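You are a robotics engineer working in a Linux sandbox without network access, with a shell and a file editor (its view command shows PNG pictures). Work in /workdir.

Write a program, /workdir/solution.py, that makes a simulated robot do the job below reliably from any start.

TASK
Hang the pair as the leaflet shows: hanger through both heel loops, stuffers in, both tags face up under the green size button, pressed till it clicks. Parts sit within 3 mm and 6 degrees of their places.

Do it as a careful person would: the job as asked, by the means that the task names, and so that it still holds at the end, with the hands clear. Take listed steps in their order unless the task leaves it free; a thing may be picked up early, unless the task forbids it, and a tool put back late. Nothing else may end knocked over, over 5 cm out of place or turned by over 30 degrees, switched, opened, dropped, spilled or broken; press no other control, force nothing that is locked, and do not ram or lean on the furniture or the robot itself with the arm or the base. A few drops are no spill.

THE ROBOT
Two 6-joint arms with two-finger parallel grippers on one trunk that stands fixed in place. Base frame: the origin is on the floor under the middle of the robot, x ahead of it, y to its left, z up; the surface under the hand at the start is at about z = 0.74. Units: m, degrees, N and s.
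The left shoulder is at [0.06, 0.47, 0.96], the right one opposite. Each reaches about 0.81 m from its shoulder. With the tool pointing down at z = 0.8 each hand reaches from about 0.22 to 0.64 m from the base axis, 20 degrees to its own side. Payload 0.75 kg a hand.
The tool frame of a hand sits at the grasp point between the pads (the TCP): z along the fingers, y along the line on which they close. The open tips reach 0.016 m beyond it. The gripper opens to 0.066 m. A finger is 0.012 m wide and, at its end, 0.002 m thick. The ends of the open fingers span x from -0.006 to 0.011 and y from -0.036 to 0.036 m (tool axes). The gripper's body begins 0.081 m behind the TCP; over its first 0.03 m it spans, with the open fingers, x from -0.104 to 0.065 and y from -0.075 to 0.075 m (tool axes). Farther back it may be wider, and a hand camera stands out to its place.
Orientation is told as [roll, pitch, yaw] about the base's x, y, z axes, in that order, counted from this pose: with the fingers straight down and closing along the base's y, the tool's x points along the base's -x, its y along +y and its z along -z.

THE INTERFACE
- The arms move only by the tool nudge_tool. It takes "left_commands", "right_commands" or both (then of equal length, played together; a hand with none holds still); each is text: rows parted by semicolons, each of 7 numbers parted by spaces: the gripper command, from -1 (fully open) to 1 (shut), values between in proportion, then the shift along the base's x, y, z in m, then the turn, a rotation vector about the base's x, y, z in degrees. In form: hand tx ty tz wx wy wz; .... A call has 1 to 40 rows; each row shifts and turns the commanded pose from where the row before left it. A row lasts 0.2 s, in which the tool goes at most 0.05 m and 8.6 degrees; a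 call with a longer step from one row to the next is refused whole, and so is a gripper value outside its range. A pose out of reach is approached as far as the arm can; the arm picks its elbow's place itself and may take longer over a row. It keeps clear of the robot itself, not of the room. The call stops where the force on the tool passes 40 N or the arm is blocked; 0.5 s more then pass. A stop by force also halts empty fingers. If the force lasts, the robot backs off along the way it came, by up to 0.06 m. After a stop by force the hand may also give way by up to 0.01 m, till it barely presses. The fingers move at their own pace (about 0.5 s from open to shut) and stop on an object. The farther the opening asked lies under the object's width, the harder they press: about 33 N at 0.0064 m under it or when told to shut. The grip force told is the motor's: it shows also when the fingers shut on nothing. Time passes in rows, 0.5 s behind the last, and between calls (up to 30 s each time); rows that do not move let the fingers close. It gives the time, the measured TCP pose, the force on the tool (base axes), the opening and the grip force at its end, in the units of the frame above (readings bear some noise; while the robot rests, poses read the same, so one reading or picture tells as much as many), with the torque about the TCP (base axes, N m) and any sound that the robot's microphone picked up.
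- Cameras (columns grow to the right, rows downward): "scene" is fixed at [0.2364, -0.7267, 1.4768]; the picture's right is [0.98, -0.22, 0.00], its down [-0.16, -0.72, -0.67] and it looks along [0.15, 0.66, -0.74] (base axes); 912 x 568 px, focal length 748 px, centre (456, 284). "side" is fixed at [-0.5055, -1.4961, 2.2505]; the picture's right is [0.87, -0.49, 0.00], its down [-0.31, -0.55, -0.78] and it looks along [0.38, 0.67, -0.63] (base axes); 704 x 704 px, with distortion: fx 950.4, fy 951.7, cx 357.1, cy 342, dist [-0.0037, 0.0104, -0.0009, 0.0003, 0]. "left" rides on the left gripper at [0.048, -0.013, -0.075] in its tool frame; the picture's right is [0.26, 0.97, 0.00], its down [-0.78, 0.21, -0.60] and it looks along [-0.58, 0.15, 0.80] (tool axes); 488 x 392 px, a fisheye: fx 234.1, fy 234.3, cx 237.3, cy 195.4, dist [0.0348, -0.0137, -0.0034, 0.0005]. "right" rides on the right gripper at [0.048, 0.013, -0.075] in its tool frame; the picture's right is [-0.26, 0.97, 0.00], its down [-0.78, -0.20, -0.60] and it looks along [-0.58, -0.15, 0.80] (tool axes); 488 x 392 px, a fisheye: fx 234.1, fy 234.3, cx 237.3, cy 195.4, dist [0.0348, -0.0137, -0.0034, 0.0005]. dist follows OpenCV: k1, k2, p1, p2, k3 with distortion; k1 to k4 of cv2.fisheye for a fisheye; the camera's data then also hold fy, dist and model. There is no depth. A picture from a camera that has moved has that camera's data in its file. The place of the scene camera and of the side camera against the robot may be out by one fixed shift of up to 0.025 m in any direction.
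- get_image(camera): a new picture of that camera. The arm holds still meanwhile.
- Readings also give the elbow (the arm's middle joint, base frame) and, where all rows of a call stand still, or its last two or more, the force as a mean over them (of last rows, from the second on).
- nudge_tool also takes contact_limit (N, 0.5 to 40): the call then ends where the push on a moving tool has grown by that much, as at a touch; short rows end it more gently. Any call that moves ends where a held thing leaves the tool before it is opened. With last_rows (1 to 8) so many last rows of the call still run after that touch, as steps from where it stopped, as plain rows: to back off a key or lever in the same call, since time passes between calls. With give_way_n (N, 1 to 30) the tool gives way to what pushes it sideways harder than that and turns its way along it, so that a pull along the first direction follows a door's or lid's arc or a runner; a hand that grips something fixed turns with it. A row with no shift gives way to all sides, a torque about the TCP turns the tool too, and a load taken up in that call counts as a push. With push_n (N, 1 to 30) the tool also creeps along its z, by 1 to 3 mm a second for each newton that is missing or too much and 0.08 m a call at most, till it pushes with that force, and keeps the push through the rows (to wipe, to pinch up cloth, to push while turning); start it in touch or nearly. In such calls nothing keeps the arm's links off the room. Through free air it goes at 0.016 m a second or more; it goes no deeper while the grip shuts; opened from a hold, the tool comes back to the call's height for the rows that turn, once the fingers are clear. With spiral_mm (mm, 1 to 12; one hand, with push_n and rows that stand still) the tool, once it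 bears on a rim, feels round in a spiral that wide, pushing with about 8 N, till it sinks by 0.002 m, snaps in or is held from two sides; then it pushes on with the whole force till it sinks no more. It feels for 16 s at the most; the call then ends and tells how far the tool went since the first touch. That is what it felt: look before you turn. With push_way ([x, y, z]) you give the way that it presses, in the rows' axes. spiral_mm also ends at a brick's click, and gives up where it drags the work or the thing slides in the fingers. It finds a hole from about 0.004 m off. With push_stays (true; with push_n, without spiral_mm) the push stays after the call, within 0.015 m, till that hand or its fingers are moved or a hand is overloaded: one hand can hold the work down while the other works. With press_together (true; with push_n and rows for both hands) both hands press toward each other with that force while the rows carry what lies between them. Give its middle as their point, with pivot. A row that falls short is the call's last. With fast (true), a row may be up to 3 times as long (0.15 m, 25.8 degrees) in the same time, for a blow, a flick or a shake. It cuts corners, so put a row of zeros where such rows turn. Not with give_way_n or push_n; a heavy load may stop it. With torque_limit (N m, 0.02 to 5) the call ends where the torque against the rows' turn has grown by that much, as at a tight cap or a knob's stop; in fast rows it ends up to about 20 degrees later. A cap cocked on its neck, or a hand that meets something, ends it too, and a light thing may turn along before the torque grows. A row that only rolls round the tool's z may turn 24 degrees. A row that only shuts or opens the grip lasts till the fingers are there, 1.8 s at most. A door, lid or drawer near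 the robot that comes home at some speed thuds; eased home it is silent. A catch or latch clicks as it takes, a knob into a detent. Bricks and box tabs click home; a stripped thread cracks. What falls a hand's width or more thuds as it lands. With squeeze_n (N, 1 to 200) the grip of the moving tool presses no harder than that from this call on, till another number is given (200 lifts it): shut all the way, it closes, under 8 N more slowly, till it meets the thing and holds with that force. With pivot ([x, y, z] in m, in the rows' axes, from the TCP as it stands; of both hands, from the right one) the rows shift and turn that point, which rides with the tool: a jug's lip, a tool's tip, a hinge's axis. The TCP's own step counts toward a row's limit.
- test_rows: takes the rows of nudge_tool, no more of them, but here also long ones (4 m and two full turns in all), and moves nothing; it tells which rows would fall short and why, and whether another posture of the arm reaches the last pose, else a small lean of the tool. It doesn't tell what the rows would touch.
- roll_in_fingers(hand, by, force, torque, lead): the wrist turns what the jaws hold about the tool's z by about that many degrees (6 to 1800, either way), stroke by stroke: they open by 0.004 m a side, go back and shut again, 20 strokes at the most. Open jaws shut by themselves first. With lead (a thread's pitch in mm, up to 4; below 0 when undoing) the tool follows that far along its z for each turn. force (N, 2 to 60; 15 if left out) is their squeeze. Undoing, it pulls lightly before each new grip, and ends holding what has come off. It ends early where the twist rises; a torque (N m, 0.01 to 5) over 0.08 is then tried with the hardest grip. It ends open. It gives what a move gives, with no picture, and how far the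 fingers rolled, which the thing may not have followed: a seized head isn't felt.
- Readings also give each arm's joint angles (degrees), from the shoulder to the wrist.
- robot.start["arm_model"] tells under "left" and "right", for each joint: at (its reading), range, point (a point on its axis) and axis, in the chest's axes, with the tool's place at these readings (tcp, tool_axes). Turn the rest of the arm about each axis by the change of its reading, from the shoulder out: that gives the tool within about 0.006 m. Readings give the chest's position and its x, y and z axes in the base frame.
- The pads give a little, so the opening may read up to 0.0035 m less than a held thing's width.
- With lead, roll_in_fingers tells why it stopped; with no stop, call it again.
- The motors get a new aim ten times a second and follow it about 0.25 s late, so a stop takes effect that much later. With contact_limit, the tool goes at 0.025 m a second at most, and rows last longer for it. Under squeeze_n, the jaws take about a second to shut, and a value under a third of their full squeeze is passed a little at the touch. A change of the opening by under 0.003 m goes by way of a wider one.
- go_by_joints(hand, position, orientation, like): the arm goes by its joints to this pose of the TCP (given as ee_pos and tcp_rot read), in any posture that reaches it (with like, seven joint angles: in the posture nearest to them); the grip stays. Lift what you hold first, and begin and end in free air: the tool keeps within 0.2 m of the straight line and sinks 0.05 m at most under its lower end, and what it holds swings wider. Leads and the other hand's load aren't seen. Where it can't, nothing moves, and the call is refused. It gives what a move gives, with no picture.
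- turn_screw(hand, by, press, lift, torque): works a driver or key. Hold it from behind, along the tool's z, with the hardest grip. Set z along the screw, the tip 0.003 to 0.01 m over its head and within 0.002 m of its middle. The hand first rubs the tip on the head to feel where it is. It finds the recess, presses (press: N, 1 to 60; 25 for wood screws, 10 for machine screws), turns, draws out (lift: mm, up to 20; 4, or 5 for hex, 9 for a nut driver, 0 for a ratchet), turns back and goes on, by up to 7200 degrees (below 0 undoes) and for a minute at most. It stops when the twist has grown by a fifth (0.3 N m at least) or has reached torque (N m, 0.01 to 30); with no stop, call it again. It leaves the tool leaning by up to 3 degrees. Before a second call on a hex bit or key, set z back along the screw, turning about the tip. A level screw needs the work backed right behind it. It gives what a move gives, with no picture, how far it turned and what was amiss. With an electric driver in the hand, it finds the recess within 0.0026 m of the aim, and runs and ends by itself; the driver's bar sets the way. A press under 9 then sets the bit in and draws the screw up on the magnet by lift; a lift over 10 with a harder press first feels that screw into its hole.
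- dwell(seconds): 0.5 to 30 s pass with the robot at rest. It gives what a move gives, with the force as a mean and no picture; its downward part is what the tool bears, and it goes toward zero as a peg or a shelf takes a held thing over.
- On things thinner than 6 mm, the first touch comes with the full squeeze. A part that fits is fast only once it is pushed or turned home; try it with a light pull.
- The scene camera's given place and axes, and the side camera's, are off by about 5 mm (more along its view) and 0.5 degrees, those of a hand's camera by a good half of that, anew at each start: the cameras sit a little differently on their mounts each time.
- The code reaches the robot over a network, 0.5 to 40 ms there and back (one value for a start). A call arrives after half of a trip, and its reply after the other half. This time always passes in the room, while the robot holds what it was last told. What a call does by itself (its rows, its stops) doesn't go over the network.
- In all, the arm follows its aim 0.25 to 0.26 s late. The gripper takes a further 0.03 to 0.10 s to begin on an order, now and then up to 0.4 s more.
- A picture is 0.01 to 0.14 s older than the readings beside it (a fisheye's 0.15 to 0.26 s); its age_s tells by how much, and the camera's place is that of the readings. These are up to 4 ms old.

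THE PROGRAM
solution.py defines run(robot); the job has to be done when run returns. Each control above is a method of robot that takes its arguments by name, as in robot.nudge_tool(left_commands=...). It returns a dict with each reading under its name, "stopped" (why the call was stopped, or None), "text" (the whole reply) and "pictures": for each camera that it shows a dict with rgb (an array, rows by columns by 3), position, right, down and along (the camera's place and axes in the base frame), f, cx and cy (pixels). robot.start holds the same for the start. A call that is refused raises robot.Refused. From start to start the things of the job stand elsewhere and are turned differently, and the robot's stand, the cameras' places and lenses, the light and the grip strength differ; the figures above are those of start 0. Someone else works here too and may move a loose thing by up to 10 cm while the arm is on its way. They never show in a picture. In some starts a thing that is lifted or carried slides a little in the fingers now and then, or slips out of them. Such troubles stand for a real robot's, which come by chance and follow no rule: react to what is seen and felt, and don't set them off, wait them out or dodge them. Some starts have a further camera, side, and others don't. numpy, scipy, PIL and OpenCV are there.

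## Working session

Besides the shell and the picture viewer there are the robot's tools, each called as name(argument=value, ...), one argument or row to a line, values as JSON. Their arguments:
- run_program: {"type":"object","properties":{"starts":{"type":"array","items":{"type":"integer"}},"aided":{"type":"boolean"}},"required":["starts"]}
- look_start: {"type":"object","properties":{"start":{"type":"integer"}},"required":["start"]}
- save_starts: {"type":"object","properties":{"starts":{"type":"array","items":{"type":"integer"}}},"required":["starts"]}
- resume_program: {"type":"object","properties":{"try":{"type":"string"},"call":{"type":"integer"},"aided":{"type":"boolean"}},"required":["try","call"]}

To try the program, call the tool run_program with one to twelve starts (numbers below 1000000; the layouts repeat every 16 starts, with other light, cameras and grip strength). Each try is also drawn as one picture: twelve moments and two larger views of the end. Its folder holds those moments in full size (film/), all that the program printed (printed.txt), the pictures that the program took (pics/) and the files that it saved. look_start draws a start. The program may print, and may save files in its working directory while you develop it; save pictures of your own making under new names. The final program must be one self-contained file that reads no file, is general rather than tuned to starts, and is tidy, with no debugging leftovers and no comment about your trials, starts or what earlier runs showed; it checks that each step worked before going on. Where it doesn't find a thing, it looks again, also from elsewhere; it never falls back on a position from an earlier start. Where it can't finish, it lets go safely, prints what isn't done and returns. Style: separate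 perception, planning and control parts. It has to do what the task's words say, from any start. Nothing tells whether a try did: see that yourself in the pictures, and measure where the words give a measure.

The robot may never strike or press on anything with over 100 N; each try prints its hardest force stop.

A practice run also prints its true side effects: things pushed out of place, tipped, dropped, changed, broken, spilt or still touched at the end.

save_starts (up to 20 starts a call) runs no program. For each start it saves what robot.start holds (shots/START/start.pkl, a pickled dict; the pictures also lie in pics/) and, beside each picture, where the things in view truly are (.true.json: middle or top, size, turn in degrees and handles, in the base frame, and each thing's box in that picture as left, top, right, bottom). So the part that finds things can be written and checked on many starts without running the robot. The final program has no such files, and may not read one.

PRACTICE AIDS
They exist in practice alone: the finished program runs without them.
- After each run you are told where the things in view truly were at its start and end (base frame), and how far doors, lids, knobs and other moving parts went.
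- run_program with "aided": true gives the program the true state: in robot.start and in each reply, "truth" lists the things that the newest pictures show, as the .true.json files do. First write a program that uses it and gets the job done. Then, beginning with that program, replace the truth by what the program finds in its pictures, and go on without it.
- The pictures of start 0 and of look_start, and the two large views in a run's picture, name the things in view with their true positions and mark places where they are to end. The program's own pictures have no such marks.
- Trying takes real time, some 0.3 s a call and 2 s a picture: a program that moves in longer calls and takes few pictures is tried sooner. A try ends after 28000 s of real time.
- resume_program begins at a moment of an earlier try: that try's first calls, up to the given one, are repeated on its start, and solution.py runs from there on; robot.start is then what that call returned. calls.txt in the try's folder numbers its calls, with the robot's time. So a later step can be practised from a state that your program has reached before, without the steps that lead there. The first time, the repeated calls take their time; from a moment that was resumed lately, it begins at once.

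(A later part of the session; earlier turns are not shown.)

```bash
cd /workdir && cat src/60_plan*
```

```text
# ======================================================================================
# Planning: room for the hand
# ======================================================================================

FINE_GRID = Grid(2 * MM)
FINGER_POINTS = FINGERS[1].surface(3.5 * MM)
HAND_POINTS = HAND.surface(10 * MM)


def finger_points(gap):
    """Points all over both fingers, in the tool frame."""
    one = FINGER_POINTS + (0, gap / 2, 0)
    return np.vstack([one, one * (1, -1, 1)])


def apply_each(poses, points):
    return points @ poses[..., :3, :3].swapaxes(-1, -2) + poses[..., None, :3, 3]


class Obstacles:
    """A height map of bodies, given as (kind, pose), and of a scene's unknown things and the
    deck; grown by a few margins."""

    MARGINS = np.array([0, 2, 4, 8, 14, 22]) * MM

    def __init__(self, bodies, scene=None):
        heights = np.zeros(FINE_GRID.shape, np.float32)
        if scene:
            others = scene.table.heights()
            others[SEARCH_GRID.centres(0)[:, 0].reshape(others.shape) < DECK_EDGE] = DECK_TOP
            heights = cv2.resize(np.float32(np.where(others > TABLE_Z, others, 0)), FINE_GRID.shape[::-1],
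                                 interpolation=cv2.INTER_NEAREST)
        for kind, pose in bodies:
            points = apply(pose, kind.skin)
            np.maximum.at(heights, FINE_GRID.index(points), np.float32(points[:, 2]))
        self.layers = []
        for margin in self.MARGINS:
            disc = cv2.getStructuringElement(cv2.MORPH_ELLIPSE, (2 * round(margin / FINE_GRID.cell) + 1,) * 2)
            self.layers.append(cv2.dilate(heights, disc) + margin)

    def room(self, points):
        """The widest margin that each set of points keeps from the obstacles; negative if none."""
        cells = FINE_GRID.index(points)
        room = np.full(points.shape[:-2], -MM)
        for margin, layer in zip(self.MARGINS, self.layers):
            room = np.where(np.all(points[..., 2] > layer[cells], axis=-1), margin, room)
        return room

    def priced(self, room, prices):
        """The price of each room, from those of touching and of each margin."""
        return np.array(prices)[np.searchsorted(self.MARGINS, room + 1e-9)]

    def passage_cost(self, clouds):
        """What the tightness of a move through these sets of points costs.  It is infinite if they
        touch something, other than in getting out of a tight start."""
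        room = np.minimum(self.room(clouds), clouds[..., 2].min(axis=-1) - TABLE_Z + 5 * MM)
        costs = self.priced(room, (np.inf, 30, 16, 8, 3, 1, 0))
        costs[:min(len(costs) // 4, np.argmax(room >= 0))] = 60
        return costs.max() + 0.15 * costs.sum()

    def hand_cost(self, poses, gap):
        """What the tightness of a hand at these poses costs; infinite where it would touch."""
        body, fingers = apply_each(poses, HAND_POINTS), apply_each(poses, finger_points(gap))
        tips = finger_points(gap)[:, 2] > 0
        rooms = [np.minimum(self.room(body), body[..., 2].min(axis=-1) - TABLE_Z),
                 self.room(fingers[..., ~tips, :]), self.room(fingers[..., tips, :])]
        prices = [(np.inf, np.inf, 14, 5, 1.5, 0.2, 0), (np.inf, 14, 4, 1.5, 0.3, 0, 0), (np.inf, 3, 1, 0.4, 0.1, 0, 0)]
        total = sum(map(self.priced, rooms, prices))
        return np.where(fingers[..., 2].min(axis=-1) > TABLE_Z - 1.5 * MM, total, np.inf)


def standing_bodies(scene, without=()):
    """The things that stand about; a lost one counts where it was last seen."""
    return [(thing.kind, thing.pose) for thing in scene.things if not thing.held and thing not in without]


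# ======================================================================================
# Planning: paths, as joint readings for each row of a call
# ======================================================================================

def eased(twist, step):
    """Shares of a move, slow at both ends, in rows of about that length at most."""
    length = max(np.linalg.norm(twist[:3]) / step, np.linalg.norm(twist[3:]) / min(7 * DEG, 10 * step))
    even = np.linspace(0, 1, max(2, math.ceil(1.3 * length + 1)))[1:]
    return even - 0.5 * np.sin(2 * math.pi * even) / (2 * math.pi)


def straight_path(tool, start, end, step):
    twist = twist_between(start, end)
    return tool.readings_for(np.array([twisted(start, share * twist) for share in eased(twist, step)]))


def paced(tool, course, step):
    """Rows along a finely sampled course of readings, slow at both ends."""
    poses = np.array([tool.pose_at(row) for row in course])
    twists = np.array([twist_between(a, b) for a, b in zip(poses, poses[1:])])
    lengths = np.maximum(np.linalg.norm(twists[:, :3], axis=1), np.linalg.norm(twists[:, 3:], axis=1) * step / (7 * DEG))
    run = np.r_[0, np.cumsum(lengths + 1e-9)]
    marks = run[-1] * eased(np.r_[run[-1], np.zeros(5)], step)
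    return np.array([np.interp(marks, run, joint) for joint in course.T]).T


def headroom(tool, pose):
    """How far the hand can go straight up from a pose."""
    heights = np.arange(0.005, 0.36, 0.005)
    blocked = joint_room(tool.readings_for(np.array([raised(pose, height) for height in heights]))) < -3 * DEG
    return 0.005 * np.argmax(np.r_[blocked, True])


def crossing(tool, start, end, bow, roll_timing):
    """The readings of a swing with all joints turning evenly, but for the wrist's roll, which may
    come early or late.  Its middle is bowed outward and upward by so much."""
    first, last = tool.readings_for(start), tool.readings_for(end)
    shares = np.linspace(0, 1, 8 + int(np.abs(last - first).sum() / (3 * DEG)))
    course = first + np.outer(shares, last - first)
    course[:, 5] = np.interp(shares, roll_timing, (first[5], last[5]))
    poses = np.array([tool.pose_at(row) for row in course])
    outward = np.c_[np.cos(course[:, 0]), np.sin(course[:, 0]), 0 * shares]
    poses[:, :3, 3] += np.minimum(1, 1.3 * np.sin(math.pi * shares))[:, None] * (bow[0] * outward + bow[1] * UP)
    return tool.readings_for(poses), poses


def free_path(scene, tool, end, step=0.03):
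    """Straight up, across and straight down to a pose, by the way that is best for being short and low,
    for keeping the elbow bent and the hand and its load clear; None if every way touches something."""
    obstacles, load = Obstacles(standing_bodies(scene), scene), scene.load_of(tool)
    points = np.vstack([HAND_POINTS, finger_points(tool.gap)[::3]] + ([apply(load.local, load.kind.hull)] if load else []))
    ends = np.array([tool.pose, end])
    levels = ends[:, 2, 3].min() + np.arange(0, 0.3, 0.025)
    lifts = np.unique(np.clip(levels[:, None] - ends[:, 2, 3], 0, [headroom(tool, pose) for pose in ends]), axis=0)
    bows = itertools.product((0, -0.05, -0.1, -0.16, 0.05), (0, 0.05, 0.11))
    ways = [(8 * lift.max() + 9 * np.abs(bow).sum() + 0.8 * (timing != (0, 1)), lift, bow, timing)
            for lift, bow, timing in itertools.product(lifts, bows, ((0, 1), (0, 0.45), (0.55, 1)))]
    least, best, bend = np.inf, None, min(45 * DEG, *tool.readings_for(ends)[:, 2])
    for cost, lift, bow, timing in sorted(ways, key=lambda way: way[0]):
        if cost >= least:
            break
        course, poses = crossing(tool, *map(raised, ends, lift), bow, timing)
        if joint_room(course).min() >= min(-4 * DEG, joint_room(course[[0, -1]]).min() - DEG):
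            cost += obstacles.passage_cost(apply_each(poses, points)) + 0.4 * max(0, bend - course[:, 2].min()) / DEG
            least, best = min((least, best), (cost, (course, poses)), key=lambda option: option[0])
    if best is None:
        return None
    course, poses = best
    up, down = (straight_path(tool, a, b, 0.7 * step)[:None if np.abs(a - b).max() > MM else 0]
                for a, b in ((ends[0], poses[0]), (poses[-1], end)))
    return np.vstack([up, paced(tool, course, step), down])


def parking_pose(tool):
    """Folded over the deck, out of the other arm's way and of the cameras' sight."""
    return tool.pose_at(np.array([-80 * tool.linkage.side, -25, 122, 0, 83, 0]) * DEG)


def lookout_pose(tool, spot, height=0.2):
    """A pose from which the hand's camera sees a spot of the table, or None."""
    away = spot[:2] - tool.linkage.shoulder[:2]
    heading = math.atan2(away[1], away[0])
    for pitch, back in itertools.product((0, -15, -30), (0.05, 0.1, 0.15, 0.2, 0.25)):
        pose = frame((*(spot[:2] - back * unit(away)), TABLE_Z + height),
                     rot_z(heading) @ rot_y(pitch * DEG) @ TOOL_DOWN)
        if joint_room(tool.readings_for(pose)) > 5 * DEG and back >= -0.004 * pitch:
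            return pose
    return None


# ======================================================================================
# Planning: grasps
# ======================================================================================

@dataclass
class Grasp:
    """The tool's pose in a part's frame, the part's width there, how wide to open for it, and
    whether the fingertips must bear on what the part lies on."""
    pose: np.ndarray
    width: float
    opening: float
    cost: float
    on_surface: bool = False


def pinch(x, z, heading, pitch, roll, width, spare, cost=0.0):
    """A grasp with the middle of the fingertips at (x, 0, z) in the part's frame; in millimetres
    and degrees.  A negative pitch leans the hand toward its camera."""
    turn = rot_z(heading * DEG) @ rot_x(roll * DEG) @ rot_y(pitch * DEG) @ TOOL_DOWN
    pose = frame(np.array([x, 0, z]) * MM - turn @ FINGERTIP, turn)
    return Grasp(pose, width * MM, min(FULL_GAP, (width + 2 * spare) * MM),
                 cost + (pitch / 25) ** 2 + (roll / 6) ** 2)


def shows_point(grasp, point):
    """Whether a point of the part (millimetres) lies within the hand camera's picture."""
    seen = apply(inverse(grasp.pose), np.array(point) * MM) - (0.048, 0, -0.075)
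    return -100 * DEG < math.atan2(seen[0], seen[2]) < 2 * DEG


def grasps_of(kind):
    pitches, headings = range(-55, 46, 5) if kind.lying_height else range(-45, 41, 5), range(0, 360, 15)

    def sine(degrees):
        return abs(math.sin(degrees * DEG))

    if kind is HANGER:
        return [pinch(-28.1, 7 + 4 * sine(pitch), heading, pitch, 0, 6.8, 7, 0.5 * sine(heading) ** 2)
                for heading in headings for pitch in pitches]
    if kind is BUTTON:
        return ([pinch(0, 6 + 3 * sine(pitch), heading, pitch, 0, 18.6, 7) for heading in headings for pitch in pitches]
                + [pinch(0, 9.5, heading, pitch, 0, 18.6, 4, 2) for heading in range(0, 360, 5) for pitch in (-55, -50, 45)])
    if kind is STUFFER:
        return [pinch(0, 52, heading, pitch, roll, 39.6 if heading % 180 else 30.8, 5, 0.5 * bool(heading % 180))
                for heading in (0, 90, 180, 270) for pitch in pitches for roll in (-8, 0, 8)]
    if kind in SHOES:
        grasps = [pinch(x, z, heading, pitch, roll, 58, 8, (64 - x) / 20 + (z - 48) / 5)
                  for x, z in ((48, 48), (56, 48), (64, 48), (40, 55), (52, 55))
                  for heading in (0, 180) for pitch in range(-60, 36, 5) for roll in range(-15, 16, 5)]
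        grasps += [pinch(x, z, slant + 90 - 90 * flip, -flip * pitch, flip * math.copysign(roll, slant), 58, 8,
                         (64 - x) / 20 + (z - 48) / 5 + (slant / 13) ** 2)
                   for x, z in ((38, 51), (42, 55)) for slant in (-22, -12, 12, 22) for flip in (1, -1)
                   for pitch in range(20, 46, 5) for roll in (0, 5, 10, 15)]
        for grasp in grasps:
            grasp.cost += 0 if shows_point(grasp, (0, 0, 72)) else 2.5
        return [grasp for grasp in grasps if apply(grasp.pose, [0, 0, -0.015])[0] < 0.071]
    overhanging = [pinch(x, -3 - 20 * sine(roll), heading, pitch, roll, 40, 4, abs(roll) / 4 - (x + 36) / 15)
                   for x in (-36, -41) for heading in (0, 180) for pitch in pitches for roll in (-8, -4, 0, 4, 8)]
    return overhanging + [replace(pinch(x, 1.8 + 5 * sine(pitch), heading, pitch, 0, 40, 4, 5 + abs(pitch) / 4),
                                  on_surface=True)
                          for x in (-36, -24) for heading in (0, 180) for pitch in range(-20, 21, 5)]


GRASPS = {kind: grasps_of(kind) for kind in (HANGER, STUFFER, BUTTON) + SHOES + TAGS}


def reach_cost(tool, poses):
    """What nearness to the joints' limits costs at these tool poses; infinite beyond them.
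    A nearly straight elbow makes the hand unsteady."""
    readings = tool.readings_for(poses)
    room, bend = joint_room(readings), readings[..., 2] - JOINT_LOW[2]
    cost = 3 * np.maximum(1 - room / (14 * DEG), 0) ** 2 + 7 * np.maximum(1 - bend / (50 * DEG), 0) ** 2
    return np.where(room > 0, cost, np.inf)


def standing_cost(tool, kind, poses, obstacles, wanted=True):
    """For each (wanted) grasp of a kind, the cost of holding the part at the worst of these poses."""
    grasps = GRASPS[kind]
    hands = np.array(poses)[:, None] @ np.array([grasp.pose for grasp in grasps])
    lifted = hands.copy()
    lifted[..., 2, 3] += 0.03
    cost = np.where(wanted, np.maximum(reach_cost(tool, hands), reach_cost(tool, lifted)).max(axis=0), np.inf)
    openings = np.array([grasp.opening for grasp in grasps])
    for opening in np.unique(openings):
        chosen = np.isfinite(cost) & (openings == opening)
        if chosen.any():
            cost[chosen] += obstacles.hand_cost(hands[:, chosen], opening).max(axis=0)
    return cost


def picking_cost(tool, kind, pose, obstacles):
    return standing_cost(tool, kind, [pose], obstacles) + [grasp.cost for grasp in GRASPS[kind]]


# ======================================================================================
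# Planning: where the parts go, and how they get there
# ======================================================================================

@dataclass
class Goal:
    """A part's place on a base (None for the room), and the shifts from it, in the base's axes,
    by way of which the part comes in."""
    base: Thing
    local: np.ndarray
    approach: np.ndarray = field(default_factory=lambda: np.array([(0, 0, 20), (0, 0, 4)]) * MM)

    @property
    def pose(self):
        return self.local if self.base is None else self.base.pose @ self.local

    def off(self, shift):
        """The pose moved by a shift in the base's axes."""
        return shifted(self.pose, shift if self.base is None else self.base.pose[:3, :3] @ shift)

    def track(self):
        """The poses that the part passes at its lowest."""
        entry = self.approach[0] * (1, 1, 0)
        return [self.off(share * entry) for share in ((1, 0.5, 0) if entry.any() else (0,))]

    def variants(self, kind):
        """The same place with the part turned in each way that makes no difference."""
        count = min(24, round(2 * math.pi / kind.period))
        return [Goal(self.base, self.local @ flat(0, 0, 0, 2 * math.pi * k / count), self.approach)
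                for k in range(count)]

    def leg_of(self, thing):
        """The index of the last shift that a thing on its way in has passed, or the number of shifts
< truncated lines 294-297 >
... = np.clip(np.sum((offset - self.approach) * legs, axis=1) / np.sum(legs * legs, axis=1), 0, 1)
        aside = np.linalg.norm(self.approach + shares[:, None] * legs - offset, axis=1)
        if self.base is None or aside.min() > 8 * MM or max(self.miss(thing)[1:]) > 25 * DEG:
            return None
        if np.linalg.norm(offset) > 8 * MM:
            return max(1, np.argmin(aside))
        return len(legs) - (not offset[2] < 4 * MM < self.approach[-1, 2])

    def offset(self, thing):
        """Where a thing's middle is, from where it should be."""
        return thing.middle - apply(self.pose, thing.kind.mesh.centre)

    def miss(self, thing):
        """How far a thing is from the place: its middle's distance, its turn and its tilt."""
        error = inverse(self.pose) @ thing.pose
        return np.linalg.norm(self.offset(thing)), abs(wrap(yaw_of(error), thing.kind.period)), tilt_of(error)


@dataclass(eq=False)
class Step:
    """A step of the leaflet: a kind of part, its place on the jig, the step that it rests on."""
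    kind: Kind
    on_jig: np.ndarray
    base: "Step"
    approach: list
    thing: Thing = None
    tries: int = 0
    corrections: int = 0

    def is_within(self, scene, millimetres):
        """Whether its part sits within that distance, and twice as many degrees, of its place."""
        if self.thing is None or not self.thing.found:
            return False
        distance, turn, tilt = self.goal(scene).miss(self.thing)
        return scene.latched if self.kind is BUTTON else distance < millimetres * MM and max(turn, tilt) < 2 * millimetres * DEG

    def planned_goal(self, scene):
        return Goal(scene.one(JIG), self.on_jig, np.array(self.approach) * MM)

    def goal(self, scene):
        """The place as it follows from where the base truly lies.  The hanger has play on its
        pins; the tags keep square to the jig."""
        if self.base is None:
            return self.planned_goal(scene)
        base, local = self.base.thing, inverse(self.base.on_jig) @ self.on_jig
        if base.kind is HANGER:
            local = local @ flat(0, 0, 0, -yaw_of(inverse(scene.one(JIG).pose) @ base.pose))
        return Goal(base, local, np.array(self.approach) * MM)


def leaflet_steps():
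    def from_above(*heights):
        return [(0, 0, height) for height in heights]

    hanger = Step(HANGER, place(0, 0, 70), None, from_above(36, 14))
    shoes = [Step(kind, place(18.3, 43 * side, 0), None,
                  [(2, 30 * side, 82), (2, 30 * side, 30), (2, 29 * side, 1), (2, 14 * side, 1), (2, 0, 1)])
             for kind, side in zip(SHOES, (1, -1))]
    # The insole makes a stuffer lean a little, forward and outward.
    stuffers = [Step(STUFFER, shoe.on_jig @ frame(np.array([47, -0.3 * side, 23.3]) * MM, rot(np.array([-2.3 * side, 1.4, 0]) * DEG)),
                     shoe, [(1, -side, 76), (1, -side, 56), (0.7, 0, 9)]) for shoe, side in zip(shoes, (1, -1))]
    return [hanger, *shoes, *stuffers,
            Step(KRAFT_TAG, place(-28.1, 0, 74, -90), hanger, from_above(38, 20)),
            Step(BARCODE_TAG, place(-28.1, 0, 75, 90), hanger, from_above(38, 19)),
            Step(BUTTON, place(-28.1, 0, 76), hanger, from_above(36, 17))]


@dataclass
class Carry:
    """One pick and place."""
    thing: Thing
    tool: Tool
    grasp: Grasp
    goal: Goal
    cost: float


class Planner:
    """Chooses the next carry toward a step, minding the steps still to come."""

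    EASY, RELAY = 7.0, 4.0

    def __init__(self, scene, steps):
        self.scene, self.steps = scene, steps
        self.failures = []

    def take_stock(self):
        """Notes for each step which part, if any, lies at or about its place."""
        for step in self.steps:
            step.thing = None
            for thing in self.scene.all(step.kind) if step.base is None or step.base.thing else ():
                goal = step.goal(self.scene)
                if thing.found and not thing.held and np.linalg.norm((inverse(goal.pose) @ thing.pose)[:3, 3]) < 0.016:
                    step.thing = thing
                    thing.attach(goal.base)

    def candidates(self, step):
        """The things that could serve for a step."""
        if step.thing:
            return [step.thing]
        return [thing for thing in self.scene.all(step.kind) if all(other.thing is not thing for other in self.steps)]

    def is_loose(self, thing):
        return not thing.held and thing.kind is not JIG and all(step.thing is not thing for step in self.steps)

    def loose_things(self):
        return [thing for thing in self.scene.things if thing.found and thing.kind in GRASPS and self.is_loose(thing)]

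    def open_steps(self):
        return [step for step in self.steps if step.thing is None]

    def zones(self, steps):
        return [(step.kind, pose) for step in steps for pose in step.planned_goal(self.scene).track()]

    def obstacles(self, without, extra=()):
        without = without + [rider for thing in without if thing for rider in self.scene.riders(thing)]
        return Obstacles(standing_bodies(self.scene, without) + list(extra), self.scene)

    def obstacles_at(self, step):
        """What will stand about when the time of that step has come."""
        earlier = [other for other in self.steps[:self.steps.index(step)] if other.thing is None]
        return self.obstacles(self.loose_things() + [step.thing],
                              [(other.kind, other.planned_goal(self.scene).pose) for other in earlier])

    def distrust(self, thing, tool):
        """For each grasp, a cost for being like those with which this hand failed on the thing."""
        turns = np.array([grasp.pose[:3, :3] for grasp in GRASPS[thing.kind]])
        return sum(2.5 * (np.sum(turns * failure.grasp.pose[:3, :3], axis=(1, 2)) > 1 + 2 * math.cos(18 * DEG))
                   for failure in self.failures if failure.thing is thing and failure.tool is tool)

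    def direct(self, thing, start, goal, obstacles, goal_obstacles):
        """The cheapest way for one hand to take a part from a pose to a goal, or None."""
        best, kind = None, thing.kind
        for tool in self.scene.tools.values():
            picking = picking_cost(tool, kind, start, obstacles) + self.distrust(thing, tool)
            for variant in goal.variants(kind):
                wanted = picking < (best.cost if best else np.inf)
                costs = picking + standing_cost(tool, kind, variant.track(), goal_obstacles, wanted)
                index = np.argmin(costs)
                cost = costs[index] + 0.1 * abs(wrap(yaw_of(variant.pose) - yaw_of(start)))
                if cost < (best.cost if best else np.inf):
                    best = Carry(thing, tool, GRASPS[kind][index], variant, cost)
        return best

    def free_places(self, thing, obstacles):
        """Poses where a part can wait, a tag on a pedestal; and a cost for lying near other things."""
        scene, kind = self.scene, thing.kind
        if kind in TAGS:
            middle = flat(*kind.mesh.centre[:2])
            poses = np.array([scene.one(REST).pose @ ON_REST[tag] @ middle @ place(0, 0, 0, turn) @ inverse(middle)
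                              for tag in TAGS for turn in range(0, 360, 15)])
            poses = poses[obstacles.room(apply_each(poses, kind.hull) + 4.3 * MM * UP) >= 4 * MM]
            return poses, np.zeros(len(poses))
        taken = (obstacles.layers[0][::2, ::2] > 0) | ~scene.table.support()
        distances = cv2.distanceTransform(np.uint8(~taken), cv2.DIST_L2, 5) * SEARCH_GRID.cell
        poses = np.array([flat(x, y, TABLE_Z, yaw) for x in np.arange(0.26, 0.66, 0.025)
                          for y in np.arange(-0.6, 0.6, 0.035) for yaw in np.arange(0, kind.period - 1e-9, 22.5 * DEG)])
        outline = cv2.convexHull(np.float32(kind.hull[:, :2]))[:, 0]
        room = distances[SEARCH_GRID.index(apply_each(poses, np.vstack([level(outline, 0), kind.hull[::25]])))].min(axis=1)
        return poses[room > 0.015], 200 * np.maximum(0.032 - room[room > 0.015], 0)

    def relay(self, thing, step, waits):
        """The first leg of the cheapest way to a step's place by a free place, or None.  If the other
        hand goes on from there, it may set the part down once more for a better grasp.  A thing that
        waits keeps out of the way of the steps before its own."""
        kind, start, goal = thing.kind, thing.pose, step.planned_goal(self.scene)
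        now, then = self.obstacles([thing]), self.obstacles_at(step)
        meanwhile = self.obstacles([thing], self.zones(self.open_steps())) if waits else now
        later = meanwhile if waits else then
        places, extra = self.free_places(thing, meanwhile)
        extra += sum(np.linalg.norm(places[:, :2, 3] - end[:2, 3], axis=1) for end in (start, goal.pose))
        hands = np.array([grasp.pose for grasp in GRASPS[kind]])
        own = np.array([grasp.cost for grasp in GRASPS[kind]])

        def estimate(tool, costs):
            """For each place, the cost of the best grasp that also reaches it."""
            usable = np.argsort(costs)[:np.isfinite(costs).sum()]
            usable = usable[np.unique(np.geomspace(1, len(usable) + 1e-6, 50).astype(int)) - 1] if len(usable) else usable
            return (reach_cost(tool, places[:, None] @ hands[usable]) + costs[usable]).min(axis=1, initial=np.inf)

        tools = list(self.scene.tools.values())
        placing = [[own + standing_cost(tool, kind, variant.track(), then) for variant in goal.variants(kind)[:2]]
                   for tool in tools]
        regrasping = {tool: self.RELAY + 2 + np.min(costs) for tool, costs in zip(tools, placing)}
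        other = dict(zip(tools, tools[::-1]))
        second = np.min([estimate(tool, costs) for tool, variants in zip(tools, placing) for costs in variants], 0)
        bounds = extra + np.min([estimate(tool, picking_cost(tool, kind, start, now))
                                 + np.minimum(second, estimate(other[tool], own) + regrasping[other[tool]])
                                 for tool in tools], 0)
        best = None
        for rank, index in enumerate(np.argsort(bounds)[:60]):
            if bounds[index] >= (best.cost - 0.5 if best else np.inf) or best and rank > 20:
                break
            leg = self.direct(thing, start, Goal(None, places[index]), now, now)
            if leg:
                onward, partner = self.direct(thing, leg.goal.pose, goal, later, then), other[leg.tool]
                by_regrasping = picking_cost(partner, kind, leg.goal.pose, later).min() + regrasping[partner]
                cost = leg.cost + extra[index] + min(onward.cost if onward else np.inf, by_regrasping)
                best = replace(leg, cost=cost) if cost < (best.cost if best else np.inf) else best
        return best

    def placing_cost(self, thing, poses):
        """What it costs to bring a held thing to each of these poses, as it sits in the fingers."""
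        hands = np.array(poses) @ inverse(thing.local)
        return reach_cost(thing.parent, hands) + self.obstacles([]).hand_cost(hands, thing.parent.gap + 0.01)

    def resting_place(self, thing):
        """The handiest free place for putting down a held thing, or None."""
        places, costs = self.free_places(thing, self.obstacles([]))
        costs += (reach_cost(thing.parent, places @ inverse(thing.local))
                  + 5 * np.linalg.norm(places[:, :3, 3] - thing.pose[:3, 3], axis=1))
        places, costs = (array[np.argsort(costs)[:60]] for array in (places, costs))
        costs = costs + self.placing_cost(thing, places) if len(places) else costs
        return Goal(None, places[np.argmin(costs)]) if np.isfinite(costs).any() else None

    def landings(self, thing):
        """Poses on top of other things in which a part may have landed, falling from where it is."""
        heights, poses = self.obstacles([thing]).layers[0], []
        for x, y in itertools.product((0, -0.02, 0.02), repeat=2):
            pose = settled(shifted(thing.pose, (x, y, 0)), np.eye(4))
            z = np.percentile(heights[FINE_GRID.index(apply(pose, thing.kind.hull))], 75)
            if TABLE_Z + 3 * MM < z < thing.pose[2, 3] + 0.01:
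                poses.append(raised(pose, z))
        return poses

    def ease_of_picking(self, thing, obstacles):
        return min(picking_cost(tool, thing.kind, thing.pose, obstacles).min() for tool in self.scene.tools.values())

    def crowding(self, thing):
        """The loose neighbour that makes a thing hard to pick up, if there is one."""
        cost = self.ease_of_picking(thing, self.obstacles([thing]))
        for other in self.loose_things() if cost > self.EASY else ():
            if other is not thing and np.linalg.norm(other.middle - thing.middle) < 0.2:
                if self.ease_of_picking(thing, self.obstacles([thing, other])) < cost - 6:
                    return other
        return None

    def in_the_way(self, thing, step):
        """A loose thing that lies where the step's part must go, or that it would hem in."""
        goal = step.planned_goal(self.scene)
        zone = Obstacles(self.zones([step]))
        for other in self.loose_things():
            if other is thing or np.linalg.norm(other.middle - apply(goal.pose, step.kind.mesh.centre)) > 0.25:
                continue
            if step.kind in SHOES and zone.room(apply(other.pose, other.kind.hull)) < 14 * MM:
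                return other
            hemmed = self.ease_of_picking(other, self.obstacles([other, thing], [(step.kind, goal.pose)]))
            if hemmed > self.EASY and hemmed > self.ease_of_picking(other, self.obstacles([other, thing])) + 6:
                return other
        return None

    def put_aside(self, thing, depth=2):
        """The carry that takes a thing, or first what hems it in, out of the way."""
        neighbour = depth and self.crowding(thing)
        carry = neighbour and self.put_aside(neighbour, depth - 1)
        return carry or self.relay(thing, [step for step in self.open_steps() if step.kind is thing.kind][-1], True)

    def next_carry(self, step):
        """The next carry toward a step; None if there is no way."""
        options = []
        for thing in self.candidates(step):
            obstacles = self.obstacles([thing])
            carry = self.direct(thing, thing.pose, step.goal(self.scene), obstacles, obstacles)
            options.append((carry.cost if carry else np.inf, thing, carry))
        cost, thing, carry = min(options, key=lambda option: option[0])
        blocker = None if step.thing else self.in_the_way(thing, step) or self.crowding(thing)
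        aside = blocker and self.put_aside(blocker)
        if aside or cost < self.EASY or step.thing:
            return aside or carry
        relay = self.relay(thing, step, False)
        return relay if relay and relay.cost + self.RELAY < cost else carry
```

```bash
cd /workdir && grep -n "settled(" src/* && cat src/40_belief* src/50_eyes*
```

```text
src/00_head.py:92:def settled(pose, stance):
src/40_belief.py:193:        self.local = settled(self.local, stance)
src/50_eyes.py:266:        twist = twist_between(thing.pose, settled(thing.pose, TABLE @ stance))
src/60_plan.py:516:            pose = settled(shifted(thing.pose, (x, y, 0)), np.eye(4))
# ======================================================================================
# Perception: one Gaussian estimate of arms, cameras and things
# ======================================================================================

def sigmas(shift, turn):
    """Six standard deviations from millimetres and degrees, each one number or three."""
    return np.r_[np.broadcast_to(shift, 3) * MM, np.broadcast_to(turn, 3) * DEG]


def carry(pose):
    """Maps the twist of a frame, in its own axes, to that of a frame fixed to it at this pose."""
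    return np.kron(np.eye(2), pose[:3, :3].T) @ lever(pose[:3, 3])


def spread_about(pivot, sigma):
    """The covariance of a frame's twist, from deviations about a pivot pose given in that frame."""
    matrix = carry(inverse(pivot))
    return matrix @ np.diag(np.square(sigma)) @ matrix.T


class Belief:
    """An error-state Kalman filter over frames; each frame owns six of its slots."""

    def __init__(self):
        self.frames = []
        self.covariance = np.zeros((0, 0))

    def add(self, item, sigma):
        size = len(self.covariance)
        self.covariance = np.pad(self.covariance, (0, 6))
        self.covariance[size:, size:] = np.diag(np.square(sigma))
        self.frames.append(item)
        return slice(size, size + 6)

    def spread(self, rows):
        return rows @ self.covariance @ rows.T

    def observe(self, rows, information, pull, noise):
        """Takes in evidence on the twist rows @ error, which is itself off by the noise."""
        cross = self.covariance @ rows.T
        gain = cross @ np.linalg.inv(np.eye(len(rows)) + information @ (rows @ cross + noise))
        self.covariance = self.covariance - gain @ information @ cross.T
        self.covariance = (self.covariance + self.covariance.T) / 2
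        error = gain @ pull
        for item in self.frames:
            item.correct(error[item.slots])

    def fade(self, slots, keep, sigma):
        """Scales what is known of some slots by keep and adds fresh noise."""
        keep = np.broadcast_to(keep, 6)
        self.covariance[slots] *= keep[:, None]
        self.covariance[:, slots] *= keep
        self.covariance[slots, slots] += np.diag(np.square(sigma))


class Frame:
    """A pose relative to a parent (None for the room), with its error in its own axes."""

    def __init__(self, belief, local, sigma, parent=None):
        self.belief, self.local, self.parent = belief, local, parent
        self.slots = belief.add(self, sigma)

    @property
    def pose(self):
        return self.local if self.parent is None else self.parent.pose @ self.local

    def correct(self, error):
        self.local = self.local @ frame(error[:3], rot(error[3:]))

    def rows(self):
        """The frame's twist for each slot of the belief."""
        rows = np.zeros((6, len(self.belief.covariance)))
        rows[:, self.slots] = np.eye(6)
        return rows if self.parent is None else rows + carry(self.local) @ self.parent.rows()

    def rows_from(self, other):
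        """The same for its twist against another frame."""
        if other is None:
            return self.rows()
        return self.rows() - carry(inverse(other.pose) @ self.pose) @ other.rows()

    def loosen(self, spread):
        self.belief.covariance[self.slots, self.slots] += spread

    def reset(self, local, sigma, parent=None):
        self.local, self.parent = local, parent
        self.belief.fade(self.slots, 0.0, sigma)

    def attach(self, parent):
        """From now on the frame moves with this parent."""
        change = np.eye(len(self.belief.covariance))
        change[self.slots] = self.rows_from(parent)
        self.belief.covariance = self.belief.spread(change)
        self.local = self.pose if parent is None else inverse(parent.pose) @ self.pose
        self.parent = parent


class Joints(Frame):
    """The tool's pose by the joint readings and the estimated offsets of the joints."""

    def __init__(self, belief, linkage, readings):
        super().__init__(belief, None, np.array([1.0, 1.2, 1.5, 3.0, 3.0, 3.0]) * DEG)
        self.linkage, self.readings, self.offsets = linkage, readings, np.zeros(6)

    @property
    def pose(self):
        return self.linkage.forward(self.readings + self.offsets)

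    def correct(self, error):
        self.offsets = self.offsets + error

    def rows(self):
        rows = np.zeros((6, len(self.belief.covariance)))
        rows[:, self.slots] = (np.kron(np.eye(2), self.pose[:3, :3].T)
                               @ self.linkage.jacobian(self.readings + self.offsets))
        return rows


class Tool(Frame):
    """A hand's true pose: that of its joints, and a small error that changes with the posture."""

    SIGMA = sigmas(1.6, 0.45)

    def __init__(self, belief, hand, reply):
        self.hand, self.linkage = hand, Linkage(hand)
        self.joints = Joints(belief, self.linkage, self.linkage.solve(read_pose(reply, hand)))
        super().__init__(belief, np.eye(4), self.SIGMA, self.joints)
        self.gap = reply[hand + "_finger_gap"]
        self.camera = Frame(belief, camera_mount(hand), sigmas(3.0, 0.25), self)
        self.finger_looks = self.finger_fits = 0

    def read(self, pose):
        """Takes a new reading of the tool's pose."""
        readings = self.linkage.solve(pose)
        keep = math.exp(-np.linalg.norm(readings - self.joints.readings) / (60 * DEG))
        self.joints.readings = readings
        self.local = frame(keep * self.local[:3, 3], rot(keep * rotvec(self.local[:3, :3])))
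        self.belief.fade(self.slots, keep, self.SIGMA * math.sqrt(1 - keep * keep))

    def readings_for(self, poses):
        """What the joints will read when the tool truly is at these poses."""
        return self.linkage.solve(poses @ inverse(self.local)) - self.joints.offsets

    def pose_at(self, readings):
        return self.linkage.forward(readings + self.joints.offsets) @ self.local

    def fingers(self, meshes):
        """The fingers as bodies in the tool frame."""
        return [(mesh, frame((0, side * self.gap / 2, 0))) for mesh, side in zip(meshes, (-1, 1))]


class Thing(Frame):
    """A part in the room.  It is `found` while the pictures bear its pose out; once lost, it is
    first looked for at its `leads`, each a parent and a pose on it."""

    def __init__(self, belief, kind):
        super().__init__(belief, np.eye(4), np.zeros(6))
        self.kind, self.found, self.leftness = kind, False, 0.0
        self.leads, self.may_have_toppled = [], False

    @property
    def name(self):
        return self.kind.name

    @property
    def held(self):
        return isinstance(self.parent, Tool)

    @property
    def middle(self):
        return apply(self.pose, self.kind.mesh.centre)

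    def leeway(self):
        """The covariance of what may happen to it between two looks: a slide or a push."""
        if self.held:
            return spread_about(inverse(self.local) @ frame(FINGERTIP), sigmas((3, 0.8, 3), (2, 5, 2)))
        return self.level_spread(sigmas((5, 5, 0.5), (0.8, 0.8, 6)))

    def level_spread(self, sigma):
        """The covariance of deviations that are told about its middle in the room's axes."""
        return spread_about(frame(self.kind.mesh.centre, self.pose[:3, :3].T), sigma)

    def jolted(self):
        """Leads for a thing that may have been jolted: in its place, higher up, or tipped some way."""
        middle = frame(self.kind.mesh.centre)
        tips = [middle @ frame((0, 0, 0), rot(18 * DEG * np.array(axis))) @ inverse(middle)
                for axis in ((0, 0, 0), (1, 0, 0), (-1, 0, 0), (0, 1, 0), (0, -1, 0))]
        return [(self.parent, self.local)] + [(self.parent, raised(self.local @ tip, 8 * MM)) for tip in tips]

    def settle(self, parent, stance):
        """The thing has been let go, and lies on its parent as high and as tilted as the stance."""
        self.attach(parent)
        self.local = settled(self.local, stance)
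        rocking = 1.5 if self.kind is STUFFER else 0.5
        self.loosen(self.level_spread(sigmas((0.7, 0.7, 0.3), (rocking, rocking, 1))))


# ======================================================================================
# Perception: keeping the estimate up to date
# ======================================================================================

TABLE = flat(0, 0, TABLE_Z)


@dataclass
class Sighting:
    """A fit, with how it bears on the belief and the noise that comes on top of it."""
    fit: EdgeFit
    rows: np.ndarray
    noise: np.ndarray
    faintness: float = 0.0

    @property
    def good(self):
        return self.fit.merit + self.faintness > GOOD_MATCH and self.fit.surprise < 30

    @property
    def hidden(self):
        return self.fit.count < EdgeFit.FEWEST

    @property
    def refuted(self):
        """Whether much of the thing should show, and does not."""
        return not self.hidden and self.fit.score + self.faintness + 1.2 / math.sqrt(self.fit.count + 1) < 0.33


class Scene:
    """All that is known of the robot and the things."""

    def __init__(self, start):
        self.belief = Belief()
        self.tools = {hand: Tool(self.belief, hand, start) for hand in HANDS}
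        self.cameras = {hand: tool.camera for hand, tool in self.tools.items()}
        for name, data in start["pictures"].items():
            if name not in HANDS:
                self.cameras[name] = Frame(self.belief, Picture(data).told_pose, sigmas(14, 0.6))
        kinds = [JIG, REST, LEFT_SHOE, RIGHT_SHOE, HANGER, KRAFT_TAG, BARCODE_TAG, STUFFER, STUFFER, BUTTON]
        self.things = [Thing(self.belief, kind) for kind in kinds + OTHER_BUTTONS]
        for kind, pose in ON_REST.items():
            self.one(kind).reset(pose, sigmas((1.5, 1.5, 0.3), (0.3, 0.3, 2)), self.one(REST))
        self.table = TableMap()
        self.pictures = {}
        self.latched = False

    def listen(self, text):
        """Notes from a reply's sounds whether the button has clicked on, or has come off again."""
        for sound in re.findall(r"snap|click|pop", " ".join(re.findall(r"heard.*", text))):
            self.latched = sound != "pop"

    def one(self, kind):
        return self.all(kind)[0]

    def all(self, kind):
        return [thing for thing in self.things if thing.kind is kind]

    def robot_bodies(self, camera):
        """The robot's own parts that may hide something from a camera, in the room's frame."""
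        bodies = [(DECK, np.eye(4))]
        for hand, tool in self.tools.items():
            bodies += [(mesh, tool.pose @ pose) for mesh, pose in tool.fingers(FINGER_MASKS)]
            if hand != camera:
                elbow, wrist, axes, _ = tool.linkage.chain(tool.joints.readings + tool.joints.offsets)
                limbs = [tube(np.array(ends) / MM, 50, "unknown", axes[1])
                         for ends in ((tool.linkage.shoulder - 0.12 * UP, tool.linkage.shoulder),
                                      (tool.linkage.shoulder, elbow), (elbow, wrist))]
                bodies += [(HAND, tool.pose), (Mesh(limbs), np.eye(4))]
        return bodies

    def view(self, camera, without=()):
        """What a camera should see around some things.  Behind a held one there may be anything."""
        pose = self.cameras[camera].pose
        bodies = [(thing.kind.mesh, thing.pose) for thing in self.things if thing.found and thing not in without]
        view = View(self.pictures[camera], inverse(pose) @ TABLE,
                    [(mesh, inverse(pose) @ place) for mesh, place in bodies + self.robot_bodies(camera)])
        if any(thing.held for thing in without):
            view.is_plain = lambda points: self.table.plain[SEARCH_GRID.index(apply(pose, points))]
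        return view

    def match(self, camera, view, item, mesh, roughness, leeway=0.0):
        """Fits a frame's mesh to a picture, starting from the estimate."""
        eye = self.cameras[camera]
        rows, guess = item.rows_from(eye), inverse(eye.pose) @ item.pose
        reach = np.linalg.norm(apply(guess, mesh.centre))
        noise = spread_about(frame(mesh.centre), np.repeat([0.5 * roughness + 0.001 * reach,
                                                            roughness / mesh.radius + 0.25 * DEG], 3))
        fit = best_fit(view, mesh, guess, self.belief.spread(rows) + noise + leeway, roughness)
        on_table = np.mean(np.r_[np.any(fit.outline.pairs == MATERIAL["table"], axis=1), 0])
        return Sighting(fit, rows, noise, item.kind.faintness * on_table if isinstance(item, Thing) else 0.0)

    def accept(self, sighting):
        if sighting.good:
            self.belief.observe(sighting.rows, sighting.fit.information, sighting.fit.pull, sighting.noise)
        return sighting

    def sight(self, camera, thing, may_have_moved=False):
        """Corrects the estimate by what a camera's last picture shows of a thing."""
        view, kind = self.view(camera, [thing]), thing.kind
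        steady = self.match(camera, view, thing, kind.mesh, kind.roughness)
        if may_have_moved and not steady.hidden or steady.refuted and thing.kind is not JIG:
            moved = self.match(camera, view, thing, kind.mesh, kind.roughness, thing.leeway())
            gain = moved.fit.merit - steady.fit.merit
            needed = -0.01 if steady.fit.surprise > 16 else 0.04 + 0.5 * max(0, steady.fit.merit - SURE_MATCH)
            if moved.good and gain > needed:
                thing.loosen(thing.leeway())
                return self.accept(moved)
        return self.accept(steady)

    def sight_fingers(self, hand):
        """Finds where the camera sits on its hand from the outline of the open fingers."""
        tool = self.tools[hand]
        mesh = Mesh([mesh.placed(pose) for mesh, pose in tool.fingers(FINGERS)])
        backdrop = frame((0, 0, 0.3), rot_x(math.pi) @ rot_y(0.3))
        view = View(self.pictures[hand], backdrop, [])
        sighting = self.match(hand, view, tool, mesh, 0.15 * MM)
        if sighting.fit.merit > (GOOD_MATCH if tool.finger_fits else SURE_MATCH - 0.015 * tool.finger_looks):
            tool.finger_fits += self.accept(sighting).good
        tool.finger_looks += 1

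    def take_in(self, camera, picture, watched=()):
        """Corrects the estimate by a new picture.  Returns the sighting of each thing tried;
        the watched things are those that may have moved."""
        self.pictures[camera] = picture
        if camera in HANDS:
            tool = self.tools[camera]
            if tool.finger_fits < 5 and not self.load_of(tool) and tool.gap > 0.015:
                self.sight_fingers(camera)
        into = inverse(self.cameras[camera].pose)

        def size(thing):
            """How large the thing looks; zero if it is out of the picture."""
            middle = apply(into, thing.middle)
            angle = thing.kind.mesh.radius / np.linalg.norm(middle)
            return angle * (middle[2] > 0 and picture.shows(picture.project(middle[None]), -angle * picture.focal[0])[0])

        least = 0.06 if camera in HANDS else 0.0
        things = [thing for thing in self.things if thing.found and (thing in watched or size(thing) > least)]
        things.sort(key=lambda thing: (not thing.held, thing in watched, -size(thing)))
        return {thing: self.sight(camera, thing, thing in watched) for thing in things}

    def weigh_side(self, camera, shoe):
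        """Adds what a picture tells of whether a shoe is the left one, and names both shoes anew."""
        view = self.view(camera, [shoe])
        left, right = (self.match(camera, view, shoe, kind.mesh, kind.roughness, 0.1 * shoe.leeway()).fit
                       for kind in SHOES)
        if max(left.merit, right.merit) > GOOD_MATCH:
            shoe.leftness += (left.score - right.score) * min(left.count, right.count)
        shoes = sorted(self.all(LEFT_SHOE) + self.all(RIGHT_SHOE), key=lambda thing: -thing.leftness)
        for thing, kind in zip(shoes, SHOES):
            thing.kind = kind

    def load_of(self, tool):
        return next((thing for thing in self.things if thing.parent is tool), None)

    def riders(self, thing):
        """The things that lie on this one, directly or on each other."""
        direct = [other for other in self.things if other.parent is thing]
        return direct + [rider for other in direct for rider in self.riders(other)]

    def lose(self, thing):
        """The thing's pose is no longer known; what was held is taken to lie under the hand."""
        if thing.held:
            thing.reset(flat(*thing.pose[:2, 3], TABLE_Z, yaw_of(thing.pose)), np.zeros(6))
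        for lost in [thing] + self.riders(thing):
            lost.found = False

    def jostle(self, thing):
        """A thing may have been nudged, the hanger within its play, and what lies on it with it or not."""
        sigma = sigmas((0.15, 0.15, 0.02), (0.02, 0.02, 1)) if thing.kind is HANGER else sigmas((0.45, 0.3, 0.02), (0.02, 0.02, 0.3))
        riders = [other for other in self.things if other.parent is thing]
        for rider in riders:
            rider.attach(thing.parent)
        for part in [thing] + riders:
            part.loosen(np.diag(sigma ** 2))
        for rider in riders:
            rider.attach(thing)

    def refind_load(self, tool, to_beat):
        """Looks for a held thing that has swung about the line between the fingertips."""
        thing = self.load_of(tool)
        view, pivot, local = self.view(tool.hand, [thing]), frame(FINGERTIP), thing.local
        trials = []
        for angle in np.arange(-60, 61, 10) * DEG:
            thing.local = pivot @ frame((0, 0, 0), rot_y(angle)) @ inverse(pivot) @ local
            fit = self.match(tool.hand, view, thing, thing.kind.mesh, thing.kind.roughness, 3 * thing.leeway()).fit
            trials.append((fit.merit, tool.camera.local @ fit.pose))
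        merit, best = max(trials, key=lambda trial: trial[0])
        found = merit > max(GOOD_MATCH, to_beat + 0.12)
        thing.local = best if found else local
        thing.loosen(found * thing.leeway())
        return found and self.sight(tool.hand, thing).good

    def follow_leads(self, thing, cameras):
        """Tries the likely poses of a lost thing in the last pictures of these cameras."""
        last, trials = (thing.local, np.zeros(6), thing.parent), []
        for (parent, local), name in itertools.product(thing.leads, cameras):
            thing.reset(local, np.zeros(6), parent)
            leeway = thing.level_spread(sigmas((6, 6, 3), (6, 6, 10)))
            fit = self.match(name, self.view(name), thing, thing.kind.mesh, thing.kind.roughness, leeway).fit
            trials.append((fit.merit - 0.6 / math.sqrt(fit.count + 1) - 0.003 * fit.surprise, name, parent, local, leeway))
        merit, name, parent, local, leeway = max(trials, key=lambda trial: trial[0])
        if merit < GOOD_MATCH + 0.05:
            thing.reset(*last)
            return False
        thing.reset(local, np.zeros(6), parent)
        thing.loosen(leeway)
        self.confirm(thing, name, cameras)
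        return True

    def confirm(self, thing, first, cameras):
        """A thing has been found by one camera; all of them refine its pose."""
        parts = [thing] + self.riders(thing)
        for part in parts:
            part.found, part.leads = True, []
        for name, part in itertools.product([first] + [name for name in cameras if name != first], parts):
            self.sight(name, part)

    def finds(self, thing, mesh, cameras):
        """Yields places on the table where a thing may be, as (merit, camera, pose, stance)."""
        kind = thing.kind
        for name in cameras:
            picture, camera, view = self.pictures[name], self.cameras[name].pose, self.view(name)
            alone = View(picture, view.ground, [])
            for spot in colour_spots(picture, camera, label_materials(view, camera), kind, 3):
                finds = []
                for stance, period in kind.stances()[:None if thing.may_have_toppled else 1]:
                    fit = fit_at_spot(view, camera, mesh, kind.roughness, stance, period, spot)
                    if fit.count > 0.4 * len(alone.outline(mesh, fit.pose)) and self.has_room(mesh, camera @ fit.pose):
                        finds.append((fit.merit - 0.05 * (stance[2, 3] > 0), name, camera @ fit.pose, stance))
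                yield from sorted(finds, key=lambda find: -find[0])[:1]

    def discover(self, thing, cameras):
        """Looks for a thing at its leads and all over the table, in the last pictures of these cameras."""
        self.lose(thing)
        if thing.leads and self.follow_leads(thing, cameras):
            return True
        mesh = Mesh([part.kind.mesh.placed(inverse(thing.pose) @ part.pose) for part in [thing] + self.riders(thing)])
        best = (GOOD_MATCH, None, None, None)
        for find in self.finds(thing, mesh, cameras):
            best = max(best, find, key=lambda one: one[0])
            if best[0] > SURE_MATCH:
                break
        _, name, pose, stance = best
        if name is None:
            return False
        thing.reset(inverse(self.cameras[name].pose) @ pose, sigmas(3, 3), self.cameras[name])
        thing.attach(None)
        self.set_on_table(thing, stance)
        self.confirm(thing, name, cameras)
        return True

    def has_room(self, mesh, pose):
        """Whether no other thing stands in the middle of this place."""
        middle = apply(pose, mesh.centre)
        for other in self.things:
            corners = other.kind.mesh.vertices[:, :2]
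            inside = apply(inverse(other.pose), middle)[:2]
            if other.found and not other.held and np.all((inside > corners.min(0)) & (inside < corners.max(0))):
                return False
        return True

    def set_on_table(self, thing, stance):
        """Takes in that the thing lies on the table in this stance."""
        twist = twist_between(thing.pose, settled(thing.pose, TABLE @ stance))
        information = np.diag([0, 0, 1, 1, 1, 0] / sigmas(0.2, 0.15) ** 2)
        thing.loosen(np.diag(sigmas(1, 0.5) ** 2))
        rows = np.kron(np.eye(2), thing.pose[:3, :3]) @ thing.rows()
        self.belief.observe(rows, information, information @ twist, np.zeros((6, 6)))

    def map_table(self, camera):
        picture, pose = self.pictures[camera], self.cameras[camera].pose
        self.table.add(picture, pose, label_materials(self.view(camera), pose))
```

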